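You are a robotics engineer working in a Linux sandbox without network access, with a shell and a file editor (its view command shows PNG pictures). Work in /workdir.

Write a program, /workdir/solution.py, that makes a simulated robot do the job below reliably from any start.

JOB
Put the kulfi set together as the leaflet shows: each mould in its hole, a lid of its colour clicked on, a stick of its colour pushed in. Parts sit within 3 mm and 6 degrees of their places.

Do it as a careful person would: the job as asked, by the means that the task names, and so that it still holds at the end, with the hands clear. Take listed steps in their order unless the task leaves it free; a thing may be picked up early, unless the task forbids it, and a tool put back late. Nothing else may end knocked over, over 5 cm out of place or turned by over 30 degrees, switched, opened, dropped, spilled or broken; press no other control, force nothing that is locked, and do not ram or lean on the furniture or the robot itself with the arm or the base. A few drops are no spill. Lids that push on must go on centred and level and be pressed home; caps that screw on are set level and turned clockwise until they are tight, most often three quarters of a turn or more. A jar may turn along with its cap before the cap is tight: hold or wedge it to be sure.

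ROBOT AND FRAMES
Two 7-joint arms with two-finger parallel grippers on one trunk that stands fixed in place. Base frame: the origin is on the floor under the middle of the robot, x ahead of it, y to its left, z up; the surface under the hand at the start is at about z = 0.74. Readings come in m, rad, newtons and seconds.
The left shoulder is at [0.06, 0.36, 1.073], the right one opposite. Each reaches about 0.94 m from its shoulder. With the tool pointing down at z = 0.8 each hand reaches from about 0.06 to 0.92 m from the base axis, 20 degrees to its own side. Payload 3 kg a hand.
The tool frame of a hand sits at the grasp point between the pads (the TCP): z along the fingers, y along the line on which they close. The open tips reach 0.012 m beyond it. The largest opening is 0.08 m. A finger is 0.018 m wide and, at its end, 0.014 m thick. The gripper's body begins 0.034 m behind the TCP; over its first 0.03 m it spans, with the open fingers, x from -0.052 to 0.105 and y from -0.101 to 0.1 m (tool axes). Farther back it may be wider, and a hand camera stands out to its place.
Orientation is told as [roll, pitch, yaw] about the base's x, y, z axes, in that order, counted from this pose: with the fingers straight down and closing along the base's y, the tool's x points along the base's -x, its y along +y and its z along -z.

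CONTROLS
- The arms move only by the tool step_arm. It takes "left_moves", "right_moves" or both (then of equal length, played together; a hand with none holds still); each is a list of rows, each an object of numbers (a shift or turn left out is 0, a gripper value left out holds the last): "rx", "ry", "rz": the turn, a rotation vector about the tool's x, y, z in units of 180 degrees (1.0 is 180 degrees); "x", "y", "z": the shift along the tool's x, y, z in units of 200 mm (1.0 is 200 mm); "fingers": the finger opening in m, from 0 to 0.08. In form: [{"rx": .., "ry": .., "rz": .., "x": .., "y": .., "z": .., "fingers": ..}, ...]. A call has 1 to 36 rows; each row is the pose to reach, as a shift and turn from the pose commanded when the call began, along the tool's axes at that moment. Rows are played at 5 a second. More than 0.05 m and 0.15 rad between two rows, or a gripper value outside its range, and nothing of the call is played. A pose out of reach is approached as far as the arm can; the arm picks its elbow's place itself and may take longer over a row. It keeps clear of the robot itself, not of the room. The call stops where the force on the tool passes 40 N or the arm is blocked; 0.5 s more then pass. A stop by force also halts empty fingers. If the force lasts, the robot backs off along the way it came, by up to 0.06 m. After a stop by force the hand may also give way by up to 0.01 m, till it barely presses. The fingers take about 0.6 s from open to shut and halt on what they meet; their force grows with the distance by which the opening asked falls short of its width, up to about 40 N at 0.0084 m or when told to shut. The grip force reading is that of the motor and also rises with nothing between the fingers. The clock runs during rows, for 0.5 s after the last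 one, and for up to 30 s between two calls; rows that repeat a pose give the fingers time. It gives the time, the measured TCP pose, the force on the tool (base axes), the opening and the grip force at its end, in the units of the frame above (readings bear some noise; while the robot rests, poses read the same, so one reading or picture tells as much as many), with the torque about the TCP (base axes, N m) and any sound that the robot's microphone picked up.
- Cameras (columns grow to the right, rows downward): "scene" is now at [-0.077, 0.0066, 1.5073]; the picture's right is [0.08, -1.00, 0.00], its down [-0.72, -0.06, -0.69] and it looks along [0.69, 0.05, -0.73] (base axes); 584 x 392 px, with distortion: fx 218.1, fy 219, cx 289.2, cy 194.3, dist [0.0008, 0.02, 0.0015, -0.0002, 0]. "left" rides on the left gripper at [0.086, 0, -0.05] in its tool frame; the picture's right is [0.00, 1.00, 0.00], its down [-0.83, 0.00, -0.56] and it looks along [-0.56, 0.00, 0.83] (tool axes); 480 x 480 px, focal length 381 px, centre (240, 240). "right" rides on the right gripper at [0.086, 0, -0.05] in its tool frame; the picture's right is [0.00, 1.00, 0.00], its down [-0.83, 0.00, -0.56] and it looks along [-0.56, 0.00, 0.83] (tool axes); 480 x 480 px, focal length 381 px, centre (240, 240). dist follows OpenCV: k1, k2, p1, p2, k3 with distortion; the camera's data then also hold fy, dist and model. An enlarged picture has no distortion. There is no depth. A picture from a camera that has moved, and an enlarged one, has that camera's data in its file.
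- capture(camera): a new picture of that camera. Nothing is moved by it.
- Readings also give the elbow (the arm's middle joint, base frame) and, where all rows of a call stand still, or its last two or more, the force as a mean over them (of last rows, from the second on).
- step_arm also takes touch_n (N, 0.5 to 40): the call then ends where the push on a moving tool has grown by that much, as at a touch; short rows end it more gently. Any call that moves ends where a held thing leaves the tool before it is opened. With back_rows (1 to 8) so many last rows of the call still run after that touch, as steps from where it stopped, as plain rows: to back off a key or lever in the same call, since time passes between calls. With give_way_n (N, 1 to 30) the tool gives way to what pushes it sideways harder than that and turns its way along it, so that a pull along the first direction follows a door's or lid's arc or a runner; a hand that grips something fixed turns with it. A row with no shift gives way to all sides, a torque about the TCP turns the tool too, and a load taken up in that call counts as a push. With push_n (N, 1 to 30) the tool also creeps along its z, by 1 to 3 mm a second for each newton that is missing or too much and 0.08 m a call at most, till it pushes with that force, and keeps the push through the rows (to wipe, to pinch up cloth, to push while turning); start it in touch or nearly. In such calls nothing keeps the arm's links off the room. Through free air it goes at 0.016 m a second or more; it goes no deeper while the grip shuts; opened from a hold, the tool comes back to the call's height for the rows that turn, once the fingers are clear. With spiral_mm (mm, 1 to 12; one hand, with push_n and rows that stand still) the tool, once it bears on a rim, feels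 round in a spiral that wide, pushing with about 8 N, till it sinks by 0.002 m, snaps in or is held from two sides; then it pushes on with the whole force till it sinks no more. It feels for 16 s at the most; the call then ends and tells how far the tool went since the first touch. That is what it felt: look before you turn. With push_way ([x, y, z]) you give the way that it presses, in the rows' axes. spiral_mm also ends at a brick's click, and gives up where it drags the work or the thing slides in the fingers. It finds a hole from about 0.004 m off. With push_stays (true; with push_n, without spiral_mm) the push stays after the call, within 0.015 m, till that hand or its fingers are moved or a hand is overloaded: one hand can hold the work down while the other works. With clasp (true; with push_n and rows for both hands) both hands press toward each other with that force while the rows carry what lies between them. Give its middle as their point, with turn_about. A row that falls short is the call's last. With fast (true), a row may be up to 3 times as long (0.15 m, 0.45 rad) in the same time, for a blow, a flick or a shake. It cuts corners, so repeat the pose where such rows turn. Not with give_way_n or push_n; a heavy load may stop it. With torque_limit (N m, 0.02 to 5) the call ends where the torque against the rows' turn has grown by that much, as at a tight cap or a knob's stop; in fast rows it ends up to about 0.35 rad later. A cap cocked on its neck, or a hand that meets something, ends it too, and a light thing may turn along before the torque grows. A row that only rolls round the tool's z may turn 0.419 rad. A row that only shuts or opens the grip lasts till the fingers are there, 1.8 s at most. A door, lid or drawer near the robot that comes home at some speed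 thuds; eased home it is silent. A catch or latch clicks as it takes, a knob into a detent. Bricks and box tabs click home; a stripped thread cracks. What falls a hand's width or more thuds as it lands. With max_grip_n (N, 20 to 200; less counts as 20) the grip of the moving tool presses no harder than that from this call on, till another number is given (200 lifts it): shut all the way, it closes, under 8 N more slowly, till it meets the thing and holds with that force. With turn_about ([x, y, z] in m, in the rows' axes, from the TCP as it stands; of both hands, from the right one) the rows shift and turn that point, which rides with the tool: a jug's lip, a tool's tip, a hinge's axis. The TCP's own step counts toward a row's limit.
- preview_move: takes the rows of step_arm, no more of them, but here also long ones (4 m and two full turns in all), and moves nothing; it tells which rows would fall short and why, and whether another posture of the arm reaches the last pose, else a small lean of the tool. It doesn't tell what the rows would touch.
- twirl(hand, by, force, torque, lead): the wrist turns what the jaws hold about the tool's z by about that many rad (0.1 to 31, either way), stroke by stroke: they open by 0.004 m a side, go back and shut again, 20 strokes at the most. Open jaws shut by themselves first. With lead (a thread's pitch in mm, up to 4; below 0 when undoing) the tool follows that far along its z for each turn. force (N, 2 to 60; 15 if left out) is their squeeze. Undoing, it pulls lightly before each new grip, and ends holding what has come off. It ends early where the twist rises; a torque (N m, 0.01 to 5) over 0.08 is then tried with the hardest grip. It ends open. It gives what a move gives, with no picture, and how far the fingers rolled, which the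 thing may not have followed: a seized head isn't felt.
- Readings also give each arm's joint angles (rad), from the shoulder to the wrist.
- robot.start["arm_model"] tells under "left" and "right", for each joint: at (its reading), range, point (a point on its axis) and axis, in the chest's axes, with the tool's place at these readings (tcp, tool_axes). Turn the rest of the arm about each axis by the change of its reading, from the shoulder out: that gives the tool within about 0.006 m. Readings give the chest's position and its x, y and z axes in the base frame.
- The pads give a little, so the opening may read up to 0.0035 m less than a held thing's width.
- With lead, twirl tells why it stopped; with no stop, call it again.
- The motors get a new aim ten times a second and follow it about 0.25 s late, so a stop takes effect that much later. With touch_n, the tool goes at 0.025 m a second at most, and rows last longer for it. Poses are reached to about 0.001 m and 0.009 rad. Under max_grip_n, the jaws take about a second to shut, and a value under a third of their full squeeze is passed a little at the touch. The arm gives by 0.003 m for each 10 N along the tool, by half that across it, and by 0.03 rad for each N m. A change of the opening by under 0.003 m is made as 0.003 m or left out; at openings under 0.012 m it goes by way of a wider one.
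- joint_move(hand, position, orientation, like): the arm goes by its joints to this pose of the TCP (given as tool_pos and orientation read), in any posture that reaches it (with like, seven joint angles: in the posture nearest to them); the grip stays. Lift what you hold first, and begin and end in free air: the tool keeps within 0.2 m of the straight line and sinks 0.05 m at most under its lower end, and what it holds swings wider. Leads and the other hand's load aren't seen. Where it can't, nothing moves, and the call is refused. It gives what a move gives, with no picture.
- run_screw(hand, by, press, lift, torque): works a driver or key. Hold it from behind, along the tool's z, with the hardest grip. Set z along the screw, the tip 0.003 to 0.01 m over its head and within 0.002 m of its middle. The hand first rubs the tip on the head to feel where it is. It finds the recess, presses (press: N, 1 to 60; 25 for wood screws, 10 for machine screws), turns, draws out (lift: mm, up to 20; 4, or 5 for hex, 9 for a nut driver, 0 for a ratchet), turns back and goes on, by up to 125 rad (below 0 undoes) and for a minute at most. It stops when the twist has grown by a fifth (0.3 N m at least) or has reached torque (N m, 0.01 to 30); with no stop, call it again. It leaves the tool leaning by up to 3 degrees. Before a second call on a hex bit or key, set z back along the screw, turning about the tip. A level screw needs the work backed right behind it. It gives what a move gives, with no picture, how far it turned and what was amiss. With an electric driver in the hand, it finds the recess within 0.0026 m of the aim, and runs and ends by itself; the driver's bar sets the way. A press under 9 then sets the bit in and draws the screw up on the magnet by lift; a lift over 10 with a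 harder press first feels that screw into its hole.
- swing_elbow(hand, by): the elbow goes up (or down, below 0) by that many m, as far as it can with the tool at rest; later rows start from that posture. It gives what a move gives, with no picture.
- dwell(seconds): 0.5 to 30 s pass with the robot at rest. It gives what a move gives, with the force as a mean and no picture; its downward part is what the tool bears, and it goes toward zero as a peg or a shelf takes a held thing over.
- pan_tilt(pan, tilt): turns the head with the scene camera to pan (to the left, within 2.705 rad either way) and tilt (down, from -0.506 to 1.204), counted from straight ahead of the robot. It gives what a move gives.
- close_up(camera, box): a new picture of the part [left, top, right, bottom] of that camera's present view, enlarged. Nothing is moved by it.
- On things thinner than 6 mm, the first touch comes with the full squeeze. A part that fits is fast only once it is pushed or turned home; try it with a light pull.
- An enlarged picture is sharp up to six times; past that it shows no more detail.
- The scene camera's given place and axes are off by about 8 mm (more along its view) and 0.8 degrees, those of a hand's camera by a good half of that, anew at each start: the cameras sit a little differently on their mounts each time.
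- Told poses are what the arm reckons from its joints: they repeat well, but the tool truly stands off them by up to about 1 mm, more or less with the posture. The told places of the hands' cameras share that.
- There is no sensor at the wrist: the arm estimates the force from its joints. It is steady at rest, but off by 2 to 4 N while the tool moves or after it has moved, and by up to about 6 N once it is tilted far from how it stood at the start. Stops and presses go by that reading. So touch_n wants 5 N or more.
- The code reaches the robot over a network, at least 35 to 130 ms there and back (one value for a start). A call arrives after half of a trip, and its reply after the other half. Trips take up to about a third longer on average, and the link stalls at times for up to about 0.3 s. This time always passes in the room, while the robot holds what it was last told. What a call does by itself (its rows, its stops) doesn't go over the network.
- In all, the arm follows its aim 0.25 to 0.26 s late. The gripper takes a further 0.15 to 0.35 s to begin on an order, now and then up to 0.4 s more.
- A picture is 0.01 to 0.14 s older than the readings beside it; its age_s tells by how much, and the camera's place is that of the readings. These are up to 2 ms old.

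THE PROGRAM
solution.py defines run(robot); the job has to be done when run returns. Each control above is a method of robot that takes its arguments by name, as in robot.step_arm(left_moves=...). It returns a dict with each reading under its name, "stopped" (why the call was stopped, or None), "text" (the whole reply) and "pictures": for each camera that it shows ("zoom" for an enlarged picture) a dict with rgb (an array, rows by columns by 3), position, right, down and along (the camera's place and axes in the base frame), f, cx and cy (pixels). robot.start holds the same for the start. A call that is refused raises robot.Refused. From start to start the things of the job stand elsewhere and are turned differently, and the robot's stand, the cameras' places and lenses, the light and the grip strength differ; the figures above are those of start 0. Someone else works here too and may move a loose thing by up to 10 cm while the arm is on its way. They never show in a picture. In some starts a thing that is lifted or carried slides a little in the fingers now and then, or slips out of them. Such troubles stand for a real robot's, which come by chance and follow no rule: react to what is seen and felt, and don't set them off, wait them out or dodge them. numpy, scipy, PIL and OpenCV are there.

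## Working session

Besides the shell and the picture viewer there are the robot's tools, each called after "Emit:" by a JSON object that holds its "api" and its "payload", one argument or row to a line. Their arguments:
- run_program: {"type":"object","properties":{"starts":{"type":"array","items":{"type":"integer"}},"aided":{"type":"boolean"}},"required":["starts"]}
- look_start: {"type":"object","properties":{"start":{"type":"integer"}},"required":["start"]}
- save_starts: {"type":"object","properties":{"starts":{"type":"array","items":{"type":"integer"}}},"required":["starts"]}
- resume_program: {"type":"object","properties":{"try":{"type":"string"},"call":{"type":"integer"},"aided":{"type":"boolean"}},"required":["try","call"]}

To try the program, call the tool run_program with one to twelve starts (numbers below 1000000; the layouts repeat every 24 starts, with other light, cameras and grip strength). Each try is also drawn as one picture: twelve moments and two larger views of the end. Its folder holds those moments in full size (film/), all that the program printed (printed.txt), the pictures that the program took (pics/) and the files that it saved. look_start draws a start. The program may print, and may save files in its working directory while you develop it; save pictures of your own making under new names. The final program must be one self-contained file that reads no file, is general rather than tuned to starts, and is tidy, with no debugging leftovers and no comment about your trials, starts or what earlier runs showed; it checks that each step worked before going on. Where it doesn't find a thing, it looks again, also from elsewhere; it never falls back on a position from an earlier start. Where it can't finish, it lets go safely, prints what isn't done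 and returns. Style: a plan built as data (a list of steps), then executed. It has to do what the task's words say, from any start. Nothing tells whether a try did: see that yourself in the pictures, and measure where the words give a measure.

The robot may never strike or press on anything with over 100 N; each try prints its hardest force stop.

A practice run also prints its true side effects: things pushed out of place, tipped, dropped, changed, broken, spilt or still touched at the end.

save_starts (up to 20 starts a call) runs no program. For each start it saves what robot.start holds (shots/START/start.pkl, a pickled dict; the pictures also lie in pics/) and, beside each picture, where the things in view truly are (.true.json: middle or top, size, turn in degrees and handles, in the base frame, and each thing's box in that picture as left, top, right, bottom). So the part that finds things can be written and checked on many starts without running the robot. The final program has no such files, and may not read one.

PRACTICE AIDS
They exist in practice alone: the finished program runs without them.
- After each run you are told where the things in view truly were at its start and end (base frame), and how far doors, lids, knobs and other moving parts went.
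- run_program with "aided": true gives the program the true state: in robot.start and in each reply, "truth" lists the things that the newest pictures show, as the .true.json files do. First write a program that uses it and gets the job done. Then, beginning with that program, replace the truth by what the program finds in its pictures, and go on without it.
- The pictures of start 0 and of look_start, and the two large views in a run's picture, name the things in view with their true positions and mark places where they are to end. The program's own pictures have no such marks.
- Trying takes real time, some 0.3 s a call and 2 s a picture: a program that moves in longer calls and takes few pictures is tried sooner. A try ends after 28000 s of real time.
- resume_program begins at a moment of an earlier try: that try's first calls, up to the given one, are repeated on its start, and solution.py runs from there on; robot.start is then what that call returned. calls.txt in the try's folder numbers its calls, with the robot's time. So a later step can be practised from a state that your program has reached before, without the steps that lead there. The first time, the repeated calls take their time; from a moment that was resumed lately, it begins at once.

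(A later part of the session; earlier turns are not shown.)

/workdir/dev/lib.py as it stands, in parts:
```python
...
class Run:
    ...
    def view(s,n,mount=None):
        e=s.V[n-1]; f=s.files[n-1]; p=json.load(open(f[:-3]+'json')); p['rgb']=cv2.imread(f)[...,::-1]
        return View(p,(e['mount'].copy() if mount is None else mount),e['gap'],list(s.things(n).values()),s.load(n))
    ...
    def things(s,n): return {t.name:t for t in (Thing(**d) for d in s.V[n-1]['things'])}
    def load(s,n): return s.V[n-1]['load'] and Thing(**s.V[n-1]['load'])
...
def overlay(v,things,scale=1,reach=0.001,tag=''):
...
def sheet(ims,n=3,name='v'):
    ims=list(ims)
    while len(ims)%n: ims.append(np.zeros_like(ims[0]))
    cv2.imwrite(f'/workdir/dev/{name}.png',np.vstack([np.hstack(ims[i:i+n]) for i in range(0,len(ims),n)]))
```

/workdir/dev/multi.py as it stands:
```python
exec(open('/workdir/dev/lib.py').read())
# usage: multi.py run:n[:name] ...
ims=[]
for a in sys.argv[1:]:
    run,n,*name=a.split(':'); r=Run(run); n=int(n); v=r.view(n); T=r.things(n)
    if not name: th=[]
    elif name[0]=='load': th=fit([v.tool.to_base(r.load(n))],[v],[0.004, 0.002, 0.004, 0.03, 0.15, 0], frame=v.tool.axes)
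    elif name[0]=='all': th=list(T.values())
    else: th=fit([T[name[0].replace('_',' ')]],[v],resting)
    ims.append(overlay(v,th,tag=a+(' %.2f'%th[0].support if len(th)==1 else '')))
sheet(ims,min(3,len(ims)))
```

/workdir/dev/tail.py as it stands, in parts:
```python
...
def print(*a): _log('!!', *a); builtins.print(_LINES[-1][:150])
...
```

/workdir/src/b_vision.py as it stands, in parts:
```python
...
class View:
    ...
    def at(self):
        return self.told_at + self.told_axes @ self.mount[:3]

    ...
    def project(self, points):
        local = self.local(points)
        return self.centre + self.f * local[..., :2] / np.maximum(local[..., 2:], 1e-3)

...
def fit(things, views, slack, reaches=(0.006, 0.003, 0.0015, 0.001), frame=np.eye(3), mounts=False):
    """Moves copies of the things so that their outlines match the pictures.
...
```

Emit:
{"api": "run_program", "payload": {
  "starts": [0,1,2,3,4,5],
  "aided": true
}}

```text
start 0: the program ran to its end; ended at 660 s after 462 calls; force stops 0; side effects: none; picture: runs/016_start0/film.png
truly, at the start (base frame, m): kulfi stand middle [0.727, 0.124, 0.765], turned 165.0 degrees; red mould middle [0.816, 0.291, 0.78], turned -116.0 degrees; red stick middle [0.501, 0.108, 0.791], turned -86.0 degrees; yellow mould middle [0.625, 0.464, 0.78], turned -18.0 degrees; yellow stick middle [0.49, 0.242, 0.791], turned -86.0 degrees; green mould middle [0.551, 0.481, 0.78], turned -22.0 degrees; green stick middle [0.504, 0.063, 0.791], turned -86.0 degrees; blue mould middle [0.726, 0.268, 0.78], turned 44.0 degrees; blue stick middle [0.497, 0.153, 0.791], turned -86.0 degrees; pink mould middle [0.567, 0.326, 0.78], turned 30.0 degrees; pink stick middle [0.508, 0.018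, 0.791], turned -86.0 degrees; purple mould middle [0.779, 0.382, 0.78], turned -51.0 degrees; purple stick middle [0.494, 0.197, 0.791], turned -86.0 degrees; red lid middle [0.65, -0.173, 0.749], turned -175.0 degrees; yellow lid middle [0.502, -0.179, 0.749], turned -103.0 degrees; green lid middle [0.781, -0.273, 0.749], turned 92.0 degrees
truly, at the end (base frame, m): kulfi stand middle [0.667, 0.067, 0.765], turned 126.0 degrees; red mould middle [0.655, 0.144, 0.788], turned -135.0 degrees; red stick middle [0.656, 0.144, 0.826], turned -75.0 degrees; yellow mould middle [0.696, 0.087, 0.788], turned -59.0 degrees; yellow stick middle [0.696, 0.087, 0.826], turned -96.0 degrees; green mould middle [0.737, 0.031, 0.788], turned -61.0 degrees; green stick middle [0.737, 0.031, 0.826], turned -76.0 degrees; blue mould middle [0.598, 0.104, 0.788], turned 2.0 degrees; blue stick middle [0.598, 0.104, 0.826], turned -85.0 degrees; pink mould middle [0.639, 0.046, 0.788], turned 13.0 degrees; pink stick middle [0.64, 0.047, 0.826], turned -76.0 degrees; purple mould middle [0.68, -0.01, 0.788], turned -103.0 degrees; purple stick middle [0.68, -0.01, 0.826], turned -96.0 degrees; red lid middle [0.655, 0.144, 0.829], turned -155.0 degrees; yellow lid middle [0.696, 0.087, 0.829], turned -103.0 degrees; green lid middle [0.737, 0.031, 0.829], turned 124.0 degrees
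[660s p145] !! The kulfi set is put together.
[660s p145] !! END cpu 38 home 18

start 1: the program ran to its end; ended at 1173 s after 787 calls; force stops 0; side effects: none; picture: runs/016_start1/film.png
truly, at the start (base frame, m): kulfi stand middle [0.806, 0.02, 0.765], turned 165.0 degrees; red mould middle [0.67, 0.276, 0.78], turned -94.0 degrees; red stick middle [0.575, -0.042, 0.791], turned -98.0 degrees; yellow mould middle [0.649, 0.208, 0.78], turned -179.0 degrees; yellow stick middle [0.595, 0.091, 0.791], turned -98.0 degrees; green mould middle [0.765, 0.189, 0.78], turned 177.0 degrees; green stick middle [0.569, -0.087, 0.791], turned -98.0 degrees; blue mould middle [0.832, 0.336, 0.78], turned -3.0 degrees; blue stick middle [0.582, 0.002, 0.791], turned -98.0 degrees; pink mould middle [0.749, 0.368, 0.78], turned 34.0 degrees; pink stick middle [0.563, -0.131, 0.791], turned -98.0 degrees; purple mould middle [0.568, 0.277, 0.78], turned -96.0 degrees; purple stick middle [0.588, 0.047, 0.791], turned -98.0 degrees; red lid middle [0.897, -0.198, 0.749], turned 156.0 degrees; yellow lid middle [0.928, -0.325, 0.749], turned 140.0 degrees; green lid middle [0.679, -0.141, 0.749], turned -96.0 degrees
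truly, at the end (base frame, m): kulfi stand middle [0.7, 0.004, 0.765], turned -105.0 degrees; red mould middle [0.752, 0.063, 0.788], turned -113.0 degrees; red stick middle [0.753, 0.063, 0.826], turned -88.0 degrees; yellow mould middle [0.734, -0.004, 0.788], turned 173.0 degrees; yellow stick middle [0.734, -0.003, 0.826], turned -119.0 degrees; green mould middle [0.717, -0.071, 0.788], turned 167.0 degrees; green stick middle [0.717, -0.071, 0.826], turned -97.0 degrees; blue mould middle [0.684, 0.081, 0.788], turned -13.0 degrees; blue stick middle [0.685, 0.081, 0.826], turned -128.0 degrees; pink mould middle [0.666, 0.013, 0.788], turned 14.0 degrees; pink stick middle [0.666, 0.014, 0.826], turned -79.0 degrees; purple mould middle [0.649, -0.054, 0.788], turned -115.0 degrees; purple stick middle [0.649, -0.055, 0.826], turned -108.0 degrees; red lid middle [0.752, 0.063, 0.829], turned -173.0 degrees; yellow lid middle [0.734, -0.004, 0.829], turned 80.0 degrees; green lid middle [0.717, -0.071, 0.829], turned -155.0 degrees
[130s p27] !! fit the green mould: the green mould is not where it was
[611s p131] !! fit the yellow stick: the yellow stick does not go in
[656s p138] !! fit the yellow stick: the yellow stick does not go in
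[740s p155] !! fit the yellow stick: the yellow stick does not go in
[823s p172] !! fit the yellow stick: the yellow stick does not go in
[905s p189] !! fit the yellow stick: the yellow stick does not go in
[1172s p240] !! The kulfi set is put together.
[1172s p240] !! END cpu 69 home 18

start 2: the program ran to its end; ended at 890 s after 602 calls; force stops 0; side effects: none; picture: runs/016_start2/film.png
truly, at the start (base frame, m): kulfi stand middle [0.789, 0.126, 0.765], turned 97.0 degrees; red mould middle [0.663, 0.267, 0.78], turned -75.0 degrees; red stick middle [0.549, 0.011, 0.791], turned -90.0 degrees; yellow mould middle [0.615, 0.424, 0.78], turned -17.0 degrees; yellow stick middle [0.549, 0.146, 0.791], turned -90.0 degrees; green mould middle [0.616, 0.136, 0.78], turned 178.0 degrees; green stick middle [0.549, -0.034, 0.791], turned -90.0 degrees; blue mould middle [0.549, 0.293, 0.78], turned -52.0 degrees; blue stick middle [0.549, 0.056, 0.791], turned -90.0 degrees; pink mould middle [0.477, 0.078, 0.78], turned -174.0 degrees; pink stick middle [0.549, -0.079, 0.791], turned -90.0 degrees; purple mould middle [0.76, 0.3, 0.78], turned 7.0 degrees; purple stick middle [0.549, 0.101, 0.791], turned -90.0 degrees; red lid middle [0.666, -0.163, 0.749], turned -94.0 degrees; yellow lid middle [0.64, -0.237, 0.749], turned -98.0 degrees; green lid middle [0.861, -0.396, 0.749], turned 40.0 degrees
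truly, at the end (base frame, m): kulfi stand middle [0.7, 0.003, 0.765], turned 77.0 degrees; red mould middle [0.751, 0.063, 0.788], turned -100.0 degrees; red stick middle [0.548, 0.011, 0.791], turned -90.0 degrees; yellow mould middle [0.734, -0.006, 0.788], turned -52.0 degrees; yellow stick middle [0.549, 0.146, 0.791], turned -90.0 degrees; green mould middle [0.718, -0.072, 0.788], turned -125.0 degrees; green stick middle [0.647, -0.196, 0.747], turned -126.0 degrees; blue mould middle [0.682, 0.08, 0.788], turned -72.0 degrees; blue stick middle [0.548, 0.056, 0.791], turned -90.0 degrees; pink mould middle [0.666, 0.011, 0.788], turned 145.0 degrees; pink stick middle [0.547, -0.079, 0.791], turned -90.0 degrees; purple mould middle [0.65, -0.058, 0.788], turned -14.0 degrees; purple stick middle [0.549, 0.101, 0.791], turned -90.0 degrees; red lid middle [0.751, 0.063, 0.829], turned -124.0 degrees; yellow lid middle [0.734, -0.006, 0.829], turned -122.0 degrees; green lid middle [0.718, -0.072, 0.829], turned 85.0 degrees
[555s p123] !! fit the green stick: the green stick does not go in
[597s p130] !! fit the green stick: the green stick does not go in
[681s p147] !! fit the green stick: the green stick does not go in
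[764s p164] !! fit the green stick: the green stick does not go in
[843s p181] !! fit the green stick: the green stick does not go in
[886s p192] !! fit the green stick: the green stick slipped out of the fingers
[890s p192] !! Not done: fit the green stick; fit the yellow stick; fit the red stick; fit the purple stick; fit the pink stick; fit the blue stick; c
[890s p192] !! END cpu 56 home 12

start 3: the program ran to its end; ended at 661 s after 438 calls; force stops 0; side effects: none; picture: runs/016_start3/film.png
truly, at the start (base frame, m): kulfi stand middle [0.728, 0.043, 0.765], turned -23.0 degrees; red mould middle [0.721, 0.248, 0.78], turned -168.0 degrees; red stick middle [0.507, -0.035, 0.791], turned -98.0 degrees; yellow mould middle [0.642, 0.313, 0.78], turned -106.0 degrees; yellow stick middle [0.525, 0.099, 0.791], turned -98.0 degrees; green mould middle [0.847, 0.2, 0.78], turned -176.0 degrees; green stick middle [0.501, -0.08, 0.791], turned -98.0 degrees; blue mould middle [0.657, 0.449, 0.78], turned -99.0 degrees; blue stick middle [0.513, 0.01, 0.791], turned -98.0 degrees; pink mould middle [0.672, -0.131, 0.78], turned 97.0 degrees; pink stick middle [0.494, -0.124, 0.791], turned -98.0 degrees; purple mould middle [0.578, 0.193, 0.78], turned 86.0 degrees; purple stick middle [0.519, 0.054, 0.791], turned -98.0 degrees; red lid middle [0.848, -0.289, 0.749], turned 84.0 degrees; yellow lid middle [0.777, -0.143, 0.749], turned 131.0 degrees; green lid middle [0.61, -0.249, 0.749], turned 89.0 degrees
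truly, at the end (base frame, m): kulfi stand middle [0.682, 0.042, 0.765], turned -62.0 degrees; red mould middle [0.681, 0.12, 0.788], turned 170.0 degrees; red stick middle [0.681, 0.119, 0.826], turned -77.0 degrees; yellow mould middle [0.713, 0.058, 0.788], turned -128.0 degrees; yellow stick middle [0.714, 0.057, 0.826], turned -98.0 degrees; green mould middle [0.746, -0.003, 0.788], turned 149.0 degrees; green stick middle [0.746, -0.002, 0.826], turned -95.0 degrees; blue mould middle [0.619, 0.087, 0.788], turned -159.0 degrees; blue stick middle [0.619, 0.087, 0.826], turned -88.0 degrees; pink mould middle [0.651, 0.025, 0.788], turned 108.0 degrees; pink stick middle [0.652, 0.025, 0.826], turned -77.0 degrees; purple mould middle [0.684, -0.037, 0.788], turned 67.0 degrees; purple stick middle [0.684, -0.037, 0.826], turned -98.0 degrees; red lid middle [0.681, 0.12, 0.829], turned 132.0 degrees; yellow lid middle [0.713, 0.058, 0.829], turned 127.0 degrees; green lid middle [0.746, -0.003, 0.829], turned 103.0 degrees
[661s p148] !! The kulfi set is put together.
[661s p148] !! END cpu 37 home 18

start 4: the program ran to its end; ended at 719 s after 455 calls; force stops 0; side effects: none; picture: runs/016_start4/film.png
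truly, at the start (base frame, m): kulfi stand middle [0.705, 0.05, 0.765], turned -90.0 degrees; red mould middle [0.796, 0.372, 0.78], turned -68.0 degrees; red stick middle [0.531, 0.009, 0.791], turned -109.0 degrees; yellow mould middle [0.668, 0.274, 0.78], turned -4.0 degrees; yellow stick middle [0.576, 0.136, 0.791], turned -109.0 degrees; green mould middle [0.653, 0.432, 0.78], turned -40.0 degrees; green stick middle [0.517, -0.034, 0.791], turned -109.0 degrees; blue mould middle [0.546, 0.369, 0.78], turned -64.0 degrees; blue stick middle [0.546, 0.051, 0.791], turned -109.0 degrees; pink mould middle [0.91, 0.275, 0.78], turned 68.0 degrees; pink stick middle [0.502, -0.076, 0.791], turned -109.0 degrees; purple mould middle [0.51, 0.261, 0.78], turned 171.0 degrees; purple stick middle [0.561, 0.094, 0.791], turned -109.0 degrees; red lid middle [0.737, -0.137, 0.749], turned -47.0 degrees; yellow lid middle [0.539, -0.293, 0.749], turned -8.0 degrees; green lid middle [0.52, -0.184, 0.749], turned -142.0 degrees
truly, at the end (base frame, m): kulfi stand middle [0.66, 0.013, 0.765], turned -108.0 degrees; red mould middle [0.716, 0.068, 0.788], turned -98.0 degrees; red stick middle [0.716, 0.068, 0.826], turned -99.0 degrees; yellow mould middle [0.693, 0.002, 0.788], turned -23.0 degrees; yellow stick middle [0.694, 0.002, 0.826], turned -111.0 degrees; green mould middle [0.671, -0.064, 0.788], turned -78.0 degrees; green stick middle [0.672, -0.064, 0.826], turned -119.0 degrees; blue mould middle [0.649, 0.09, 0.788], turned -95.0 degrees; blue stick middle [0.649, 0.09, 0.826], turned -109.0 degrees; pink mould middle [0.627, 0.024, 0.788], turned -167.0 degrees; pink stick middle [0.627, 0.025, 0.826], turned -99.0 degrees; purple mould middle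 [0.605, -0.042, 0.788], turned 162.0 degrees; purple stick middle [0.605, -0.043, 0.826], turned -119.0 degrees; red lid middle [0.716, 0.068, 0.829], turned -116.0 degrees; yellow lid middle [0.693, 0.002, 0.829], turned 53.0 degrees; green lid middle [0.671, -0.064, 0.829], turned -101.0 degrees
[104s p24] !! draw the stand into reach: the white stand is not where it was
[719s p157] !! The kulfi set is put together.
[719s p157] !! END cpu 48 home 18

start 5: the program ran to its end; ended at 997 s after 663 calls; force stops 1, the hardest at 41 N; side effects: none; picture: runs/016_start5/film.png
truly, at the start (base frame, m): kulfi stand middle [0.698, 0.034, 0.765], turned -160.0 degrees; red mould middle [0.663, 0.209, 0.78], turned -96.0 degrees; red stick middle [0.506, -0.028, 0.791], turned -93.0 degrees; yellow mould middle [0.52, 0.183, 0.78], turned 174.0 degrees; yellow stick middle [0.514, 0.107, 0.791], turned -93.0 degrees; green mould middle [0.489, 0.271, 0.78], turned 167.0 degrees; green stick middle [0.504, -0.073, 0.791], turned -93.0 degrees; blue mould middle [0.733, 0.313, 0.78], turned 76.0 degrees; blue stick middle [0.509, 0.017, 0.791], turned -93.0 degrees; pink mould middle [0.593, 0.378, 0.78], turned 99.0 degrees; pink stick middle [0.502, -0.118, 0.791], turned -93.0 degrees; purple mould middle [0.785, 0.216, 0.78], turned -19.0 degrees; purple stick middle [0.511, 0.062, 0.791], turned -93.0 degrees; red lid middle [0.718, -0.135, 0.749], turned -105.0 degrees; yellow lid middle [0.677, -0.272, 0.749], turned 120.0 degrees; green lid middle [0.61, -0.138, 0.749], turned 88.0 degrees
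truly, at the end (base frame, m): kulfi stand middle [0.663, 0.01, 0.765], turned -180.0 degrees; red mould middle [0.733, -0.025, 0.788], turned -75.0 degrees; red stick middle [0.734, -0.025, 0.826], turned -73.0 degrees; yellow mould middle [0.664, -0.025, 0.788], turned 126.0 degrees; yellow stick middle [0.664, -0.025, 0.826], turned -113.0 degrees; green mould middle [0.593, -0.025, 0.788], turned -168.0 degrees; green stick middle [0.593, -0.024, 0.826], turned -93.0 degrees; blue mould middle [0.733, 0.044, 0.788], turned 95.0 degrees; blue stick middle [0.733, 0.044, 0.826], turned -132.0 degrees; pink mould middle [0.664, 0.044, 0.788], turned 89.0 degrees; pink stick middle [0.664, 0.045, 0.826], turned -72.0 degrees; purple mould middle [0.593, 0.045, 0.788], turned -27.0 degrees; purple stick middle [0.593, 0.046, 0.826], turned -91.0 degrees; red lid middle [0.733, -0.025, 0.829], turned -133.0 degrees; yellow lid middle [0.664, -0.025, 0.829], turned 113.0 degrees; green lid middle [0.593, -0.025, 0.829], turned 24.0 degrees
[293s p63] !! fit the blue mould: the left hand stopped in row 1 (left hand): the force on the tool passed its limit at 41 N (the readings are from af
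[350s p79] !! SEARCH ('mould', 'green') ('sup 0.88 lean 85', array([608.5, 164.7, 756.7]), 'err[ 0.5  0.7 -0.3]', 84)
[687s p151] !! fit the green stick: the green stick does not go in
[852s p182] !! fit the purple stick: the purple stick does not go in
[852s p183] !! fit the purple stick: the purple stick does not show in the fingers
[997s p214] !! The kulfi set is put together.
[997s p214] !! END cpu 60 home 18
```

```bash
cd /workdir && sed -n '/PICK green stick/,$p' runs/016_start2/log.txt | cut -c1-150 | head -32; echo; sed -n '/PICK yellow stick/,$p' runs/016_start1/log.txt | cut -c1-150 | head -24; echo; grep -B14 -A42 'passed its limit at 41' runs/016_start5/log.txt | cut -c1-330 | head -64
```

```text
[497s p113] PICK green stick right cost 0.00 w 13 at [548.4 -33.5 745. ] lean 2 yaw 80 tilt -0
[507s p114]    sight green stick sup 0.84 shift [ 1.6  1.3 -2.3] err[ 0.3  0.7 -2.3]
[510s p115]    sight green stick sup 0.88 shift [ 0.2 -0.6 -0.4] err[ 0.5  1.  -2.7]
[512s p116]    sight green stick sup 0.91 shift [-0.4 -0.7  1.5] err[ 0.1  0.4 -1.2]
[515s p117]    load sup 0.89 moved 1.9 foot [ 0.4 -0.2 76.2] axis [1.3 0.3] err[-0.3 -0.  -0.3]
[515s p117]  INSERT cost 0.00 [716.7 -74.3 780. ] yaw 70 tilt -1
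[518s p118]    load sup 0.88 moved 4.8 foot [-2.5 -0.5 80.1] axis [0.  0.7] err[ 2.1  3.3 -3.6]
[518s p118]    seat off [ 1.4 -1.  -0.2] 
[522s p118]    stop touch 7.0 heard None z 0.9133 F [0.1, -1.4, 0.0] gap 0.0123
[524s p119]    load sup 0.88 moved 2.3 foot [-3.7 -0.3 82.1] axis [-0.7  0.7] err[ 1.8  5.1 -5.7]
[524s p119]    seat off [ 1.6 -0.9 -0.3] 
[528s p119]    stop touch 7.0 heard None z 0.9134 F [-0.8, -1.6, 0.1] gap 0.0123
[530s p120]    load sup 0.88 moved 1.1 foot [-4.3 -0.2 82.9] axis [-1.1  0.7] err[ 2.   5.5 -6.8]
[530s p120]    seat off [ 1.6 -0.9 -0.4] 
[536s p120]    stop touch 7.0 heard None z 0.9132 F [0.5, -0.6, -0.1] gap 0.0123
[537s p121]    load sup 0.87 moved 0.4 foot [-4.4 -0.1 83.2] axis [-1.3  0.6] err[ 2.5  6.3 -7. ]
[537s p121]    seat off [ 1.5 -0.8 -0.5] 
[542s p121]    stop touch 7.0 heard None z 0.9133 F [-1.7, -1.6, 2.1] gap 0.0123
[544s p122]    load sup 0.86 moved 0.2 foot [-4.6 -0.1 83.4] axis [-1.3  0.6] err[ 2.7  6.6 -7.7]
[544s p122]    seat off [ 1.6 -0.7 -0.5] 
[548s p122]    stop touch 7.0 heard None z 0.9133 F [-1.0, 0.8, 1.1] gap 0.0123
[550s p123]    load sup 0.87 moved 0.2 foot [-4.7  0.  83.6] axis [-1.4  0.5] err[ 2.3  6.8 -7.1]
[550s p123]    seat off [ 1.5 -0.4 -0.6] 
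[555s p123]    stop touch 7.0 heard None z 0.9133 F [-0.6, -0.4, 1.8] gap 0.0123
[555s p123] !! fit the green stick: the green stick does not go in
[555s p124]    load sup 0.78 moved 4.4 foot [-0.5  0.1 82. ] axis [-3.7  0.3] err[ 1.4  4.3 -5.9]
[555s p124]  INSERT cost 0.01 [716.7 -74.3 780. ] yaw 70 tilt 4
[558s p125]    load sup 0.89 moved 4.0 foot [-4.4  0.1 83.1] axis [-1.2  0.4] err[ 2.9  6.1 -6.9]
[558s p125]    seat off [ 1.6 -0.6 -0.6] 
[563s p125]    stop touch 7.0 heard None z 0.9134 F [-0.1, -1.2, 1.3] gap 0.0123
[564s p126]    load sup 0.87 moved 0.2 foot [-4.5  0.1 83.3] axis [-1.3  0.4] err[ 2.2  6.3 -7.1]
[564s p126]    seat off [ 1.5 -0.5 -0.6] 

[558s p121] PICK yellow stick right cost 0.00 w 13 at [596.   86.5 745.1] lean 3 yaw 90 tilt -0
[561s p122]    sight yellow stick sup 0.86 shift [-0.4  2.9 -1.5] err[-0.5 -1.8 -1.5]
[564s p123]    sight yellow stick sup 0.90 shift [-0.6  0.4 -0.5] err[-0.8 -1.2 -2. ]
[566s p124]    sight yellow stick sup 0.90 shift [0. 0. 0.] err[-0.8 -1.2 -2. ]
[569s p125]    load sup 0.91 moved 6.0 foot [-3.5 -0.7 80.7] axis [0.1 0.2] err[-0.2  2.8 -4.7]
[569s p125]  INSERT cost 0.00 [732.6  -3.6 780. ] yaw 70 tilt -0
[572s p126]    load sup 0.91 moved 0.4 foot [-3.3 -0.8 80.5] axis [0.2 0.4] err[ 0.9  1.9 -4.7]
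[572s p126]    seat off [ 1.6 -3.3 -0.4] 
[577s p126]    stop touch 7.0 heard None z 0.9136 F [0.4, 2.2, -2.1] gap 0.0122
[579s p127]    load sup 0.90 moved 1.7 foot [-4.3 -0.6 81.9] axis [-0.4  0.2] err[ 1.4  3.8 -6.1]
[579s p127]    seat off [ 1.5 -3.  -0.6] 
[584s p127]    stop touch 7.0 heard None z 0.9134 F [0.8, -1.8, 0.1] gap 0.0122
[586s p128]    load sup 0.90 moved 0.3 foot [-4.2 -0.3 81.9] axis [-0.4 -0. ] err[ 1.7  3.4 -5.7]
[586s p128]    seat off [ 1.6 -3.1 -0.1] 
[590s p128]    stop touch 7.0 heard None z 0.9133 F [0.3, 2.6, -1.3] gap 0.0122
[592s p129]    load sup 0.90 moved 0.0 foot [-4.2 -0.3 81.9] axis [-0.4 -0. ] err[ 1.2  3.4 -5.8]
[592s p129]    seat off [ 1.5 -3.  -0.2] 
[597s p129]    stop touch 7.0 heard None z 0.9132 F [-0.2, 1.4, -2.1] gap 0.0122
[599s p130]    load sup 0.90 moved 0.0 foot [-4.3 -0.3 81.9] axis [-0.3 -0.1] err[ 1.4  3.4 -5.5]
[599s p130]    seat off [ 1.5 -2.9 -0.2] 
[604s p130]    stop touch 7.0 heard None z 0.9133 F [0.9, -0.7, -1.7] gap 0.0122
[606s p131]    load sup 0.91 moved 0.5 foot [-4.4 -0.1 82.3] axis [-0.8 -0.2] err[ 1.2  3.7 -6.4]
[606s p131]    seat off [ 1.2 -3.  -0.3] 
[611s p131]    stop touch 7.0 heard None z 0.9132 F [-0.5, -1.5, -0.4] gap 0.0122

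[262s p58]    sight blue mould sup 0.94 shift [-0.3  0.3 -0.3] err[-0.1  1.3  0.3]
[265s p59]    load sup 0.91 moved 4.4 foot [-2.6 -0.8 75.4] axis [-1.7  0.6] err[ 2.3 -1.7 -3.1]
[265s p59]  INSERT cost 0.01 [735.1  42.2 748. ] yaw -40 tilt 2
[268s p60]    load sup 0.91 moved 0.0 foot [-2.6 -0.8 75.4] axis [-1.7  0.6] err[ 2.4 -1.5 -2.9]
[268s p60]    seat off [-0.   0.   1.4] 
[273s p60]    stop touch 7.0 heard None z 0.8572 F [2.0, -0.6, -0.1] gap 0.0396
[275s p61]    load sup 0.91 moved 4.4 foot [-5.4  0.  72.1] axis [ 2.6 -0.1] err[ 2.4 -1.3  0.3]
[275s p61]    seat off [ 0.  -0.   0.8] 
[282s p61]    stop touch 7.0 heard None z 0.8510 F [0.9, -1.0, 0.1] gap 0.0391
[284s p62]    load sup 0.80 moved 9.5 foot [-10.6   1.1  64.2] axis [10.2 -1. ] err[0.5 0.  4.1]
[284s p62]    seat off [0.  0.  0.7] 
[284s p62]  INSERT cost 0.28 [735.2  42.5 748. ] yaw -130 tilt -10
[290s p63]    load sup 0.80 moved 0.0 foot [-10.6   1.1  64.2] axis [10.2 -1. ] err[-0.2 -0.2  4.2]
[290s p63]    seat off [ 0.  -0.   0.6] 
[293s p63]    stop stopped in row 1 (left hand): the force on the tool passed its limit at 41 N (the readings are from after the stop); the commanded pose is now the measured one None heard None z 0.8794 F [-2.6, 0.2, 7.1] gap 0.0377
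[293s p63] !! fit the blue mould: the left hand stopped in row 1 (left hand): the force on the tool passed its limit at 41 N (the readings are from after the stop); the commanded pose is now the measured one
[298s p63]    stop  None heard thud z 1.1457 F [1.5, 0.8, -1.5] gap 0.0378
[327s p73] FIND ALL
[350s p79] !! SEARCH ('mould', 'green') ('sup 0.88 lean 85', array([608.5, 164.7, 756.7]), 'err[ 0.5  0.7 -0.3]', 84)
[350s p79]    found; weak [('green stick', 0.59), ('purple stick', 0.6)] missing [] home 4
[350s p79]  PUT cost 1.07 [480. 260. 740.] lean 0 yaw -60 tilt -10
[354s p80]    load sup 0.87 moved 6.6 foot [-4.2 -0.5 64.2] axis [0.1 0.3] err[ 1.6 -0.8 -2.5]
[364s p80]    stop touch 7.0 heard None z 0.8023 F [2.0, -0.3, -0.6] gap 0.0378
[366s p81]    sight blue mould sup 0.95 shift [-0.2  3.  -0.2] err[-0.2  1.  -0.2]
[366s p81] PICK green mould left cost 1.35 w 42 at [607.9 124.8 753.4] lean 85 yaw -91 tilt 33
[370s p82]    sight green mould sup 0.94 shift [-1.   1.3 -0.4] err[-0.3  1.9 -0.1]
[376s p83]    sight green mould sup 0.95 shift [ 0.1 -0.2  0.4] err[-0.1  1.8  0.2]
[378s p84]    sight green mould sup 0.90 shift [0.2 0.2 0. ] err[0.1 1.9 0.2]
[382s p85]    load sup 0.90 moved 0.0 foot [-55.7  -0.1  43.5] axis [44.9  0.1] err[-0.1  3.1 -0. ]
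[382s p85]  PUT cost 2.63 [640. 320. 740.] lean 0 yaw -50 tilt -52
[386s p86]    load sup 0.81 moved 8.2 foot [-63.5  -0.2  45.9] axis [46.   0.1] err[ 1.1 -0.8 -5.3]
[396s p87]    sight green mould sup 0.93 shift [-0.8  2.7  0.5] err[ 0.2 -0.3  0.5]
[396s p87] PICK green mould left cost 0.00 w 42 at [639.2 322.7 740.5] lean 0 yaw -50 tilt -0
[400s p88]    sight green mould sup 0.85 shift [-0.2  0.8 -0.1] err[-0.   0.6  0.4]
[403s p89]    sight green mould sup 0.89 shift [-0.3 -0.6  0.1] err[-0.3 -0.1  0.5]
[405s p90]    sight green mould sup 0.92 shift [ 0.1  1.1 -0.4] err[-0.1  1.   0. ]
[409s p91]    load sup 0.91 moved 4.3 foot [-2.1  0.1 76.4] axis [-1.8 -0.1] err[ 2.8 -1.9 -3.1]
[409s p91]  INSERT cost 0.00 [594.8 -27.9 748. ] yaw -60 tilt 2
[413s p92]    load sup 0.91 moved 0.0 foot [-2.1  0.1 76.4] axis [-1.8 -0.1] err[ 2.3 -1.9 -3.3]
[413s p92]    seat off [0.  0.  0.2] 
[419s p92]    stop touch 7.0 heard None z 0.8217 F [0.8, -0.5, 0.0] gap 0.0388
[421s p92]    stop touch 10 heard None z 0.8217 F [0.7, -1.0, 0.5] gap 0.0388
[423s p93]    seated sup 0.93 [-0.   0.7 -2.3] lean 1.3
[423s p93] PICK blue mould left cost 0.00 w 42 at [479.8 263.  739.8] lean 0 yaw -60 tilt -0
[426s p94]    sight blue mould sup 0.94 shift [0.3 0.1 0.5] err[0.1 1.1 0.3]
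[429s p95]    sight blue mould sup 0.95 shift [-0.3  0.   0.3] err[-0.2  1.1  0.5]
[431s p96]    sight blue mould sup 0.94 shift [ 0.1 -0.1 -0.2] err[-0.1  1.   0.4]
[434s p97]    load sup 0.91 moved 3.7 foot [-3.  -0.1 74.4] axis [-1.4 -0. ] err[ 1.3 -1.3 -3. ]
[434s p97]  INSERT cost 0.01 [735.1  43.1 748. ] yaw -40 tilt 1
[438s p98]    load sup 0.91 moved 0.0 foot [-3.  -0.1 74.4] axis [-1.4 -0. ] err[ 2.1 -0.9 -2.4]
[438s p98]    seat off [-0.   0.   0.3] 
[444s p98]    stop touch 7.0 heard None z 0.8203 F [2.4, 0.5, 0.9] gap 0.0386
[446s p98]    stop touch 10 heard None z 0.8201 F [2.4, 0.8, 1.0] gap 0.0386
[448s p99]    seated sup 0.94 [ 0.2  1.  -2. ] lean 1.1
[448s p99] PICK green lid right cost 0.16 w 50 at [ 608.4 -136.3  740. ] lean 0 yaw 110 tilt 10
[453s p99]    unwind left [-0.016, -0.719, -0.457, 2.541, -0.307, 1.279, -0.281]
[459s p100]    sight green lid sup 0.93 shift [ 0.3 -1.1  0.4] err[-1.3  0.6  0.4]
[464s p101]    sight green lid sup 0.94 shift [ 0.2 -0.2  0. ] err[-1.1  0.4  0.4]
```

```bash
cd /workdir && sed -n '/PICK green mould/,/PICK blue mould/p' runs/016_start5/log.txt | cut -c1-130 | head -60; python dev/multi.py 016_start5:55:all 016_start5:60:all 016_start5:61:all 016_start5:62:all 016_start5:63:all 016_start5:64:all
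```

```text
[109s p25] PICK green mould left cost 0.00 w 42 at [487.6 272.2 740. ] lean 0 yaw -60 tilt -0
[118s p26]    sight green mould sup 0.91 shift [1.1 0.4 0.5] err[-0.2  1.6  0.5]
[121s p27]    sight green mould sup 0.94 shift [-0.4 -0.4 -0.3] err[-0.7  1.2  0.2]
[123s p28]    sight green mould sup 0.94 shift [0.3 0.3 0.2] err[-0.4  1.5  0.3]
[126s p29]    load sup 0.94 moved 0.0 foot [-0.1 -0.  72.7] axis [-0.1  0. ] err[ 0.   1.4 -0.7]
[126s p29]  INSERT cost 0.00 [737.   39.9 748. ] yaw -70 tilt 0
[130s p30]    load sup 0.94 moved 0.0 foot [-0.1 -0.  72.7] axis [-0.1  0. ] err[ 0.   1.3 -0.3]
[130s p30]    seat off [139.9  70.2   0.5] 
[136s p30]    stop touch 7.0 heard None z 0.8212 F [1.1, 0.3, -0.7] gap 0.0389
[138s p30]    stop touch 10 heard None z 0.8211 F [0.8, 0.1, -0.4] gap 0.0389
[140s p31]    seated sup 0.94 [ 0.1  0.2 -1.9] lean 0.6
[140s p31] PICK yellow mould right cost 0.00 w 42 at [519.9 183.2 740. ] lean 0 yaw 90 tilt -0
[150s p32]    sight yellow mould sup 0.95 shift [-2.1 -0.   1.4] err[-2.1  0.2  1.4]
[153s p33]    sight yellow mould sup 0.95 shift [-0.1 -0.7 -0.8] err[-2.2 -0.5  0.6]
[156s p34]    sight yellow mould sup 0.94 shift [0.4 0.3 0. ] err[-1.8 -0.2  0.6]
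[159s p35]    load sup 0.91 moved 3.5 foot [-2.4  0.5 74. ] axis [-1.7 -0.3] err[-1.5  3.3 -2.2]
[159s p35]  INSERT cost 0.01 [669.2 -29.8 748. ] yaw 40 tilt 2
[162s p36]    load sup 0.91 moved 0.0 foot [-2.4  0.5 74. ] axis [-1.7 -0.3] err[ 0.7  2.9 -1.8]
[162s p36]    seat off [ 0.  -0.   1.1] 
[168s p36]    stop touch 7.0 heard None z 0.8193 F [0.0, -1.7, 1.1] gap 0.0396
[170s p36]    stop touch 10 heard None z 0.8191 F [-0.1, -1.4, 0.1] gap 0.0396
[172s p37]    seated sup 0.94 [-0.7  0.3 -1.5] lean 0.8
[172s p37] PICK red mould left cost 0.02 w 42 at [663.6 209.7 740. ] lean 0 yaw -60 tilt 5
[182s p38]    sight red mould sup 0.91 shift [-0.5  0.1  0.4] err[0.1 0.7 0.4]
[185s p39]    sight red mould sup 0.95 shift [ 0.1 -0.1 -0.2] err[0.2 0.6 0.3]
[188s p40]    sight red mould sup 0.94 shift [-0.6  0.2 -0.8] err[-0.4  0.8 -0.5]
[191s p41]    load sup 0.92 moved 3.5 foot [ 3.7  0.1 74. ] axis [-6.8 -0.1] err[ 1.8 -2.7 -2.9]
[191s p41]  INSERT cost 0.04 [737.3 -30.2 748. ] yaw -40 tilt 7
[194s p42]    load sup 0.92 moved 0.0 foot [ 3.7  0.1 74. ] axis [-6.8 -0.1] err[ 2.8 -1.1 -2.3]
[194s p42]    seat off [-0.   0.   0.3] 
[198s p42]    stop touch 7.0 heard None z 0.8203 F [2.8, -0.2, 0.4] gap 0.0396
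[200s p42]    stop touch 10 heard None z 0.8200 F [2.6, -2.7, -1.4] gap 0.0396
[203s p43]    seated sup 0.94 [-0.2  1.  -1.6] lean 0.8
[203s p43] PICK purple mould left cost 0.00 w 42 at [784.5 218.1 740. ] lean 0 yaw -60 tilt -0
[206s p44]    sight purple mould sup 0.89 shift [ 0.2 -0.9  0.1] err[-0.3  1.2  0.1]
[209s p45]    sight purple mould sup 0.90 shift [-0.1 -0.1  0.2] err[-0.4  1.1  0.3]
[211s p46]    sight purple mould sup 0.94 shift [0.  0.3 0.1] err[-0.4  1.4  0.4]
[214s p47]    load sup 0.94 moved 0.0 foot [ 0.1  0.1 72.3] axis [-0.1 -0.1] err[0.1 1.4 0.3]
[214s p47]  INSERT cost 0.00 [597.   40.2 748. ] yaw -80 tilt 0
[217s p48]    load sup 0.94 moved 0.0 foot [ 0.1  0.1 72.3] axis [-0.1 -0.1] err[0.3 1.2 0. ]
[217s p48]    seat off [ 0.  -0.   0.3] 
[224s p48]    stop touch 7.0 heard None z 0.8207 F [2.0, -0.7, 0.5] gap 0.0391
[225s p48]    stop touch 10 heard None z 0.8207 F [1.7, -0.4, 0.8] gap 0.0391
[227s p49]    seated sup 0.94 [-0.1  0.4 -0.8] lean 0.5
[227s p49] PICK pink mould left cost 0.00 w 42 at [592.8 378.8 740. ] lean 0 yaw -40 tilt -0
[231s p50]    sight pink mould sup 0.95 shift [-0.2 -0.1  1. ] err[-0.5  0.6  1. ]
[234s p51]    sight pink mould sup 0.95 shift [-0.4 -0.  -0.3] err[-0.9  0.6  0.7]
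[236s p52]    sight pink mould sup 0.94 shift [ 0.4  0.1 -0.5] err[-0.5  0.7  0.2]
[240s p53]    load sup 0.94 moved 0.0 foot [-0.7 -0.  73.1] axis [0.1 0. ] err[-0.2  1.  -0.4]
[240s p53]  INSERT cost 0.00 [665.5  42.4 748. ] yaw -50 tilt -0
[243s p54]    load sup 0.94 moved 0.0 foot [-0.7 -0.  73.1] axis [0.1 0. ] err[ 0.   0.9 -0.5]
[243s p54]    seat off [0.  0.  0.3] 
[250s p54]    stop touch 7.0 heard None z 0.8209 F [2.1, -0.8, 0.1] gap 0.039
[251s p54]    stop touch 10 heard None z 0.8212 F [1.9, -0.3, 0.2] gap 0.039
[253s p55]    seated sup 0.94 [-0.2  0.4 -0. ] lean 0.2
[253s p55] PICK blue mould left cost 0.00 w 42 at [732.9 314.9 740. ] lean 0 yaw -50 tilt -0
[366s p81] PICK green mould left cost 1.35 w 42 at [607.9 124.8 753.4] lean 85 yaw -91 tilt 33
[370s p82]    sight green mould sup 0.94 shift [-1.   1.3 -0.4] err[-0.3  1.9 -0.1]
[376s p83]    sight green mould sup 0.95 shift [ 0.1 -0.2  0.4] err[-0.1  1.8  0.2]
[378s p84]    sight green mould sup 0.90 shift [0.2 0.2 0. ] err[0.1 1.9 0.2]
```

View /workdir/dev/v.png

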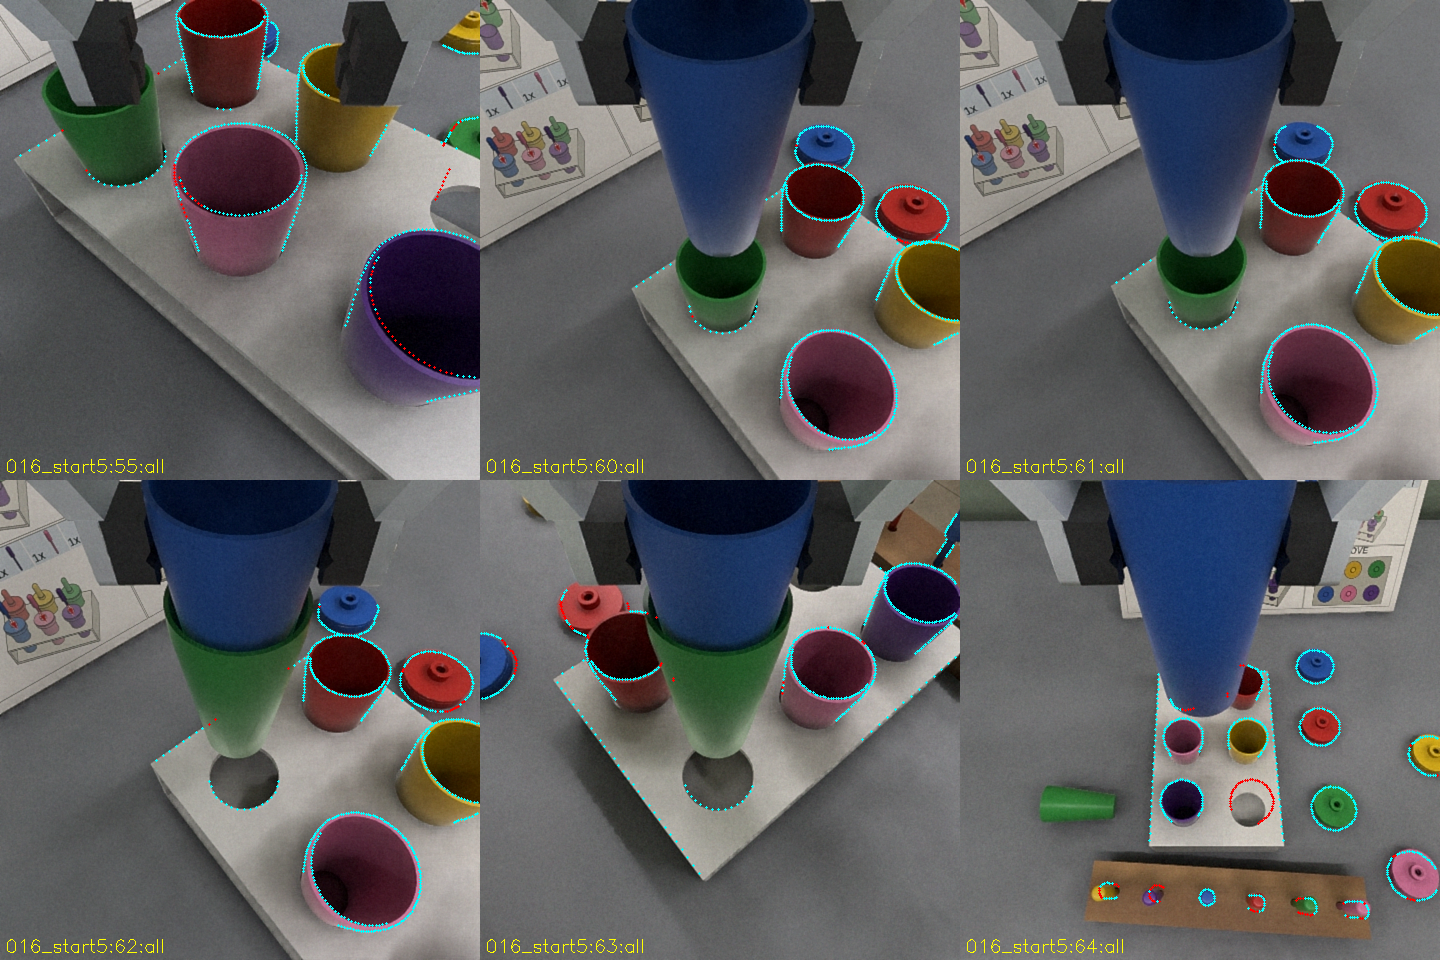

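View /workdir/runs/016_start1/film.png

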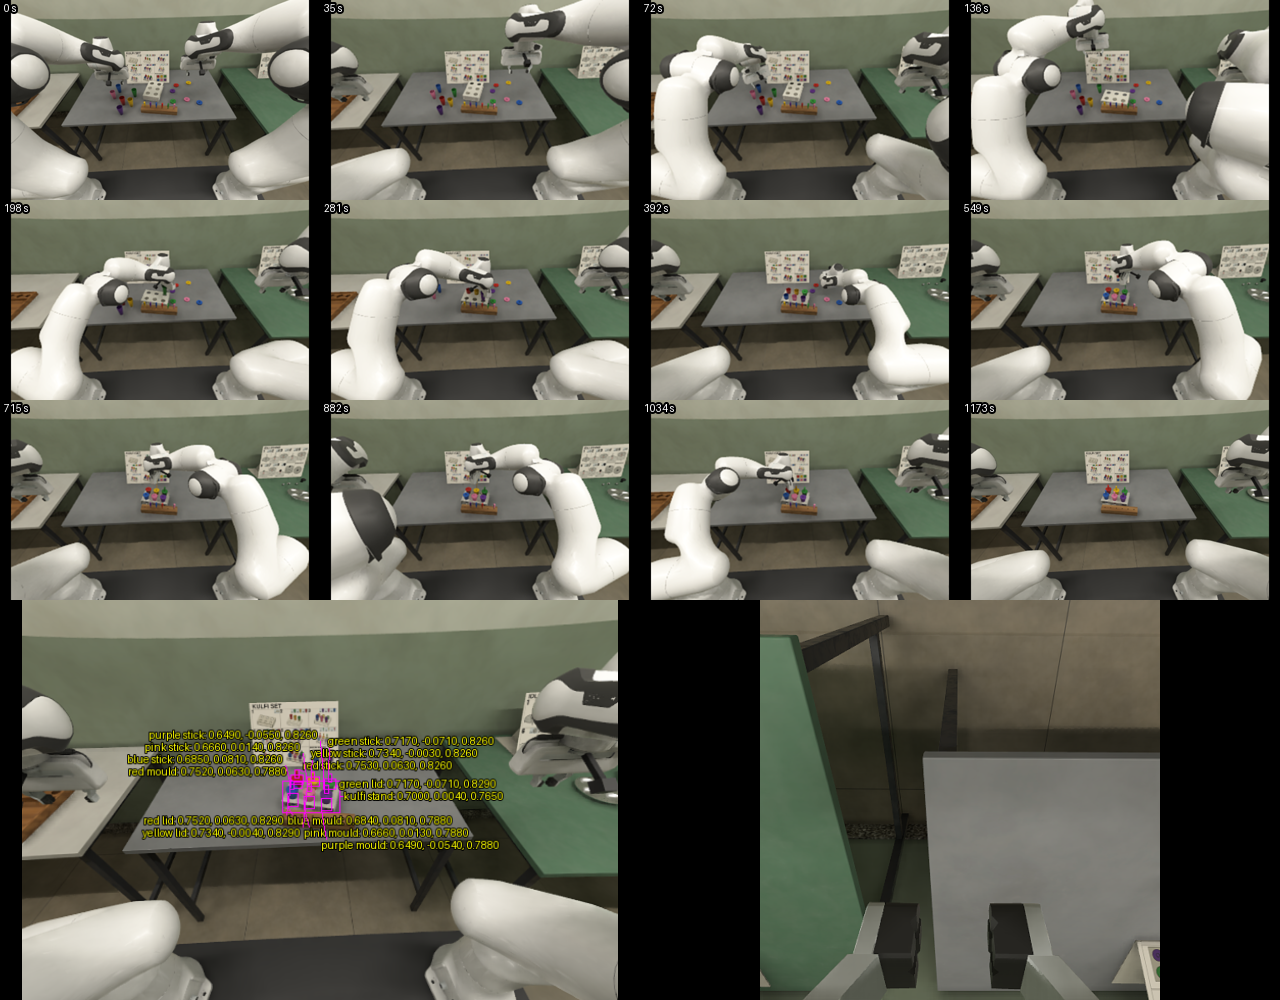

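```bash
cd /workdir && ls runs/016_start1 runs/016_start1/film start0 start0/pics; python - <<'E'
import json
d=json.load(open('/workdir/shots/1/pics/000_scene.true.json')) if __import__('os').path.exists('/workdir/shots/1/pics/000_scene.true.json') else None
print(json.dumps(d)[:1500])
E
```

```text
runs/016_start1:
calls.txt
film
film.png
log.txt
pics
printed.txt
solution.py
things.pkl
views.pkl

runs/016_start1/film:
00_0s.png
01_35s.png
02_72s.png
03_136s.png
04_198s.png
05_281s.png
06_392s.png
07_549s.png
08_715s.png
09_882s.png
10_1034s.png
11_1173s.png

start0:
pics

start0/pics:
000_left.json
000_left.png
000_right.json
000_right.png
000_scene.json
000_scene.png
{"time_s": 0.0, "things": [{"name": "kulfi stand", "centre": [0.806, 0.02, 0.765], "size": [0.216, 0.14, 0.05], "yaw": 165.0, "tilt": 0, "foot_top_z": [0.74, 0.79], "box": [258, 158, 299, 199]}, {"name": "red mould", "centre": [0.67, 0.276, 0.78], "size": [0.042, 0.042, 0.08], "yaw": -94.0, "tilt": 0, "foot_top_z": [0.74, 0.82], "box": [212, 188, 224, 207]}, {"name": "red stick", "centre": [0.575, -0.042, 0.791], "size": [0.013, 0.013, 0.092], "yaw": -98.0, "tilt": 2, "foot_top_z": [0.745, 0.837], "box": [295, 202, 298, 213]}, {"name": "yellow mould", "centre": [0.649, 0.208, 0.78], "size": [0.042, 0.042, 0.08], "yaw": -179.0, "tilt": 0, "foot_top_z": [0.74, 0.82], "box": [227, 190, 239, 210]}, {"name": "yellow stick", "centre": [0.595, 0.091, 0.791], "size": [0.013, 0.013, 0.092], "yaw": -98.0, "tilt": 2, "foot_top_z": [0.745, 0.837], "box": [259, 199, 263, 210]}, {"name": "green mould", "centre": [0.765, 0.189, 0.78], "size": [0.042, 0.042, 0.08], "yaw": 177.0, "tilt": 0, "foot_top_z": [0.74, 0.82], "box": [236, 173, 247, 191]}, {"name": "green stick", "centre": [0.569, -0.087, 0.791], "size": [0.013,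 0.013, 0.092], "yaw": -98.0, "tilt": 2, "foot_top_z": [0.745, 0.837], "box": [306, 202, 310, 214]}, {"name": "blue mould", "centre": [0.832, 0.336, 0.78], "size": [0.042, 0.042, 0.08], "yaw": -3.0, "tilt": 0, "foot_top_z": [0.74, 0.82], "box": [205, 164, 217, 182]}, {"name": "blue stick", "centre": [0.582, 0.002, 0.791], "size": [0.013, 0.013, 0.092], "yaw": -98.0, "tilt": 2, 
```

```bash
cd /workdir && cat > dev/t17.py <<'E'
exec(open('/workdir/dev/lib.py').read())
ims=[]
for name,n,c in (('016_start2',115,'green'),('016_start2',116,'green'),('016_start2',117,'green'),('016_start1',124,'yellow'),('016_start1',125,'yellow')):
    r=Run(name); v=r.view(n)
    m=v.held or fit([r.things(n)[c+' stick']],[v],close_by)[0]
    im=overlay(v,[m],scale=3); p=(480-v.project(m.at(0.07)))*3
    x,y=np.int32(p); x=np.clip(x,190,1440-190); y=np.clip(y,420,1440-420)
    ims.append(im[y-420:y+420,x-190:x+190])
sheet(ims,5)
E
python dev/t17.py
```

```text
(no output)
```

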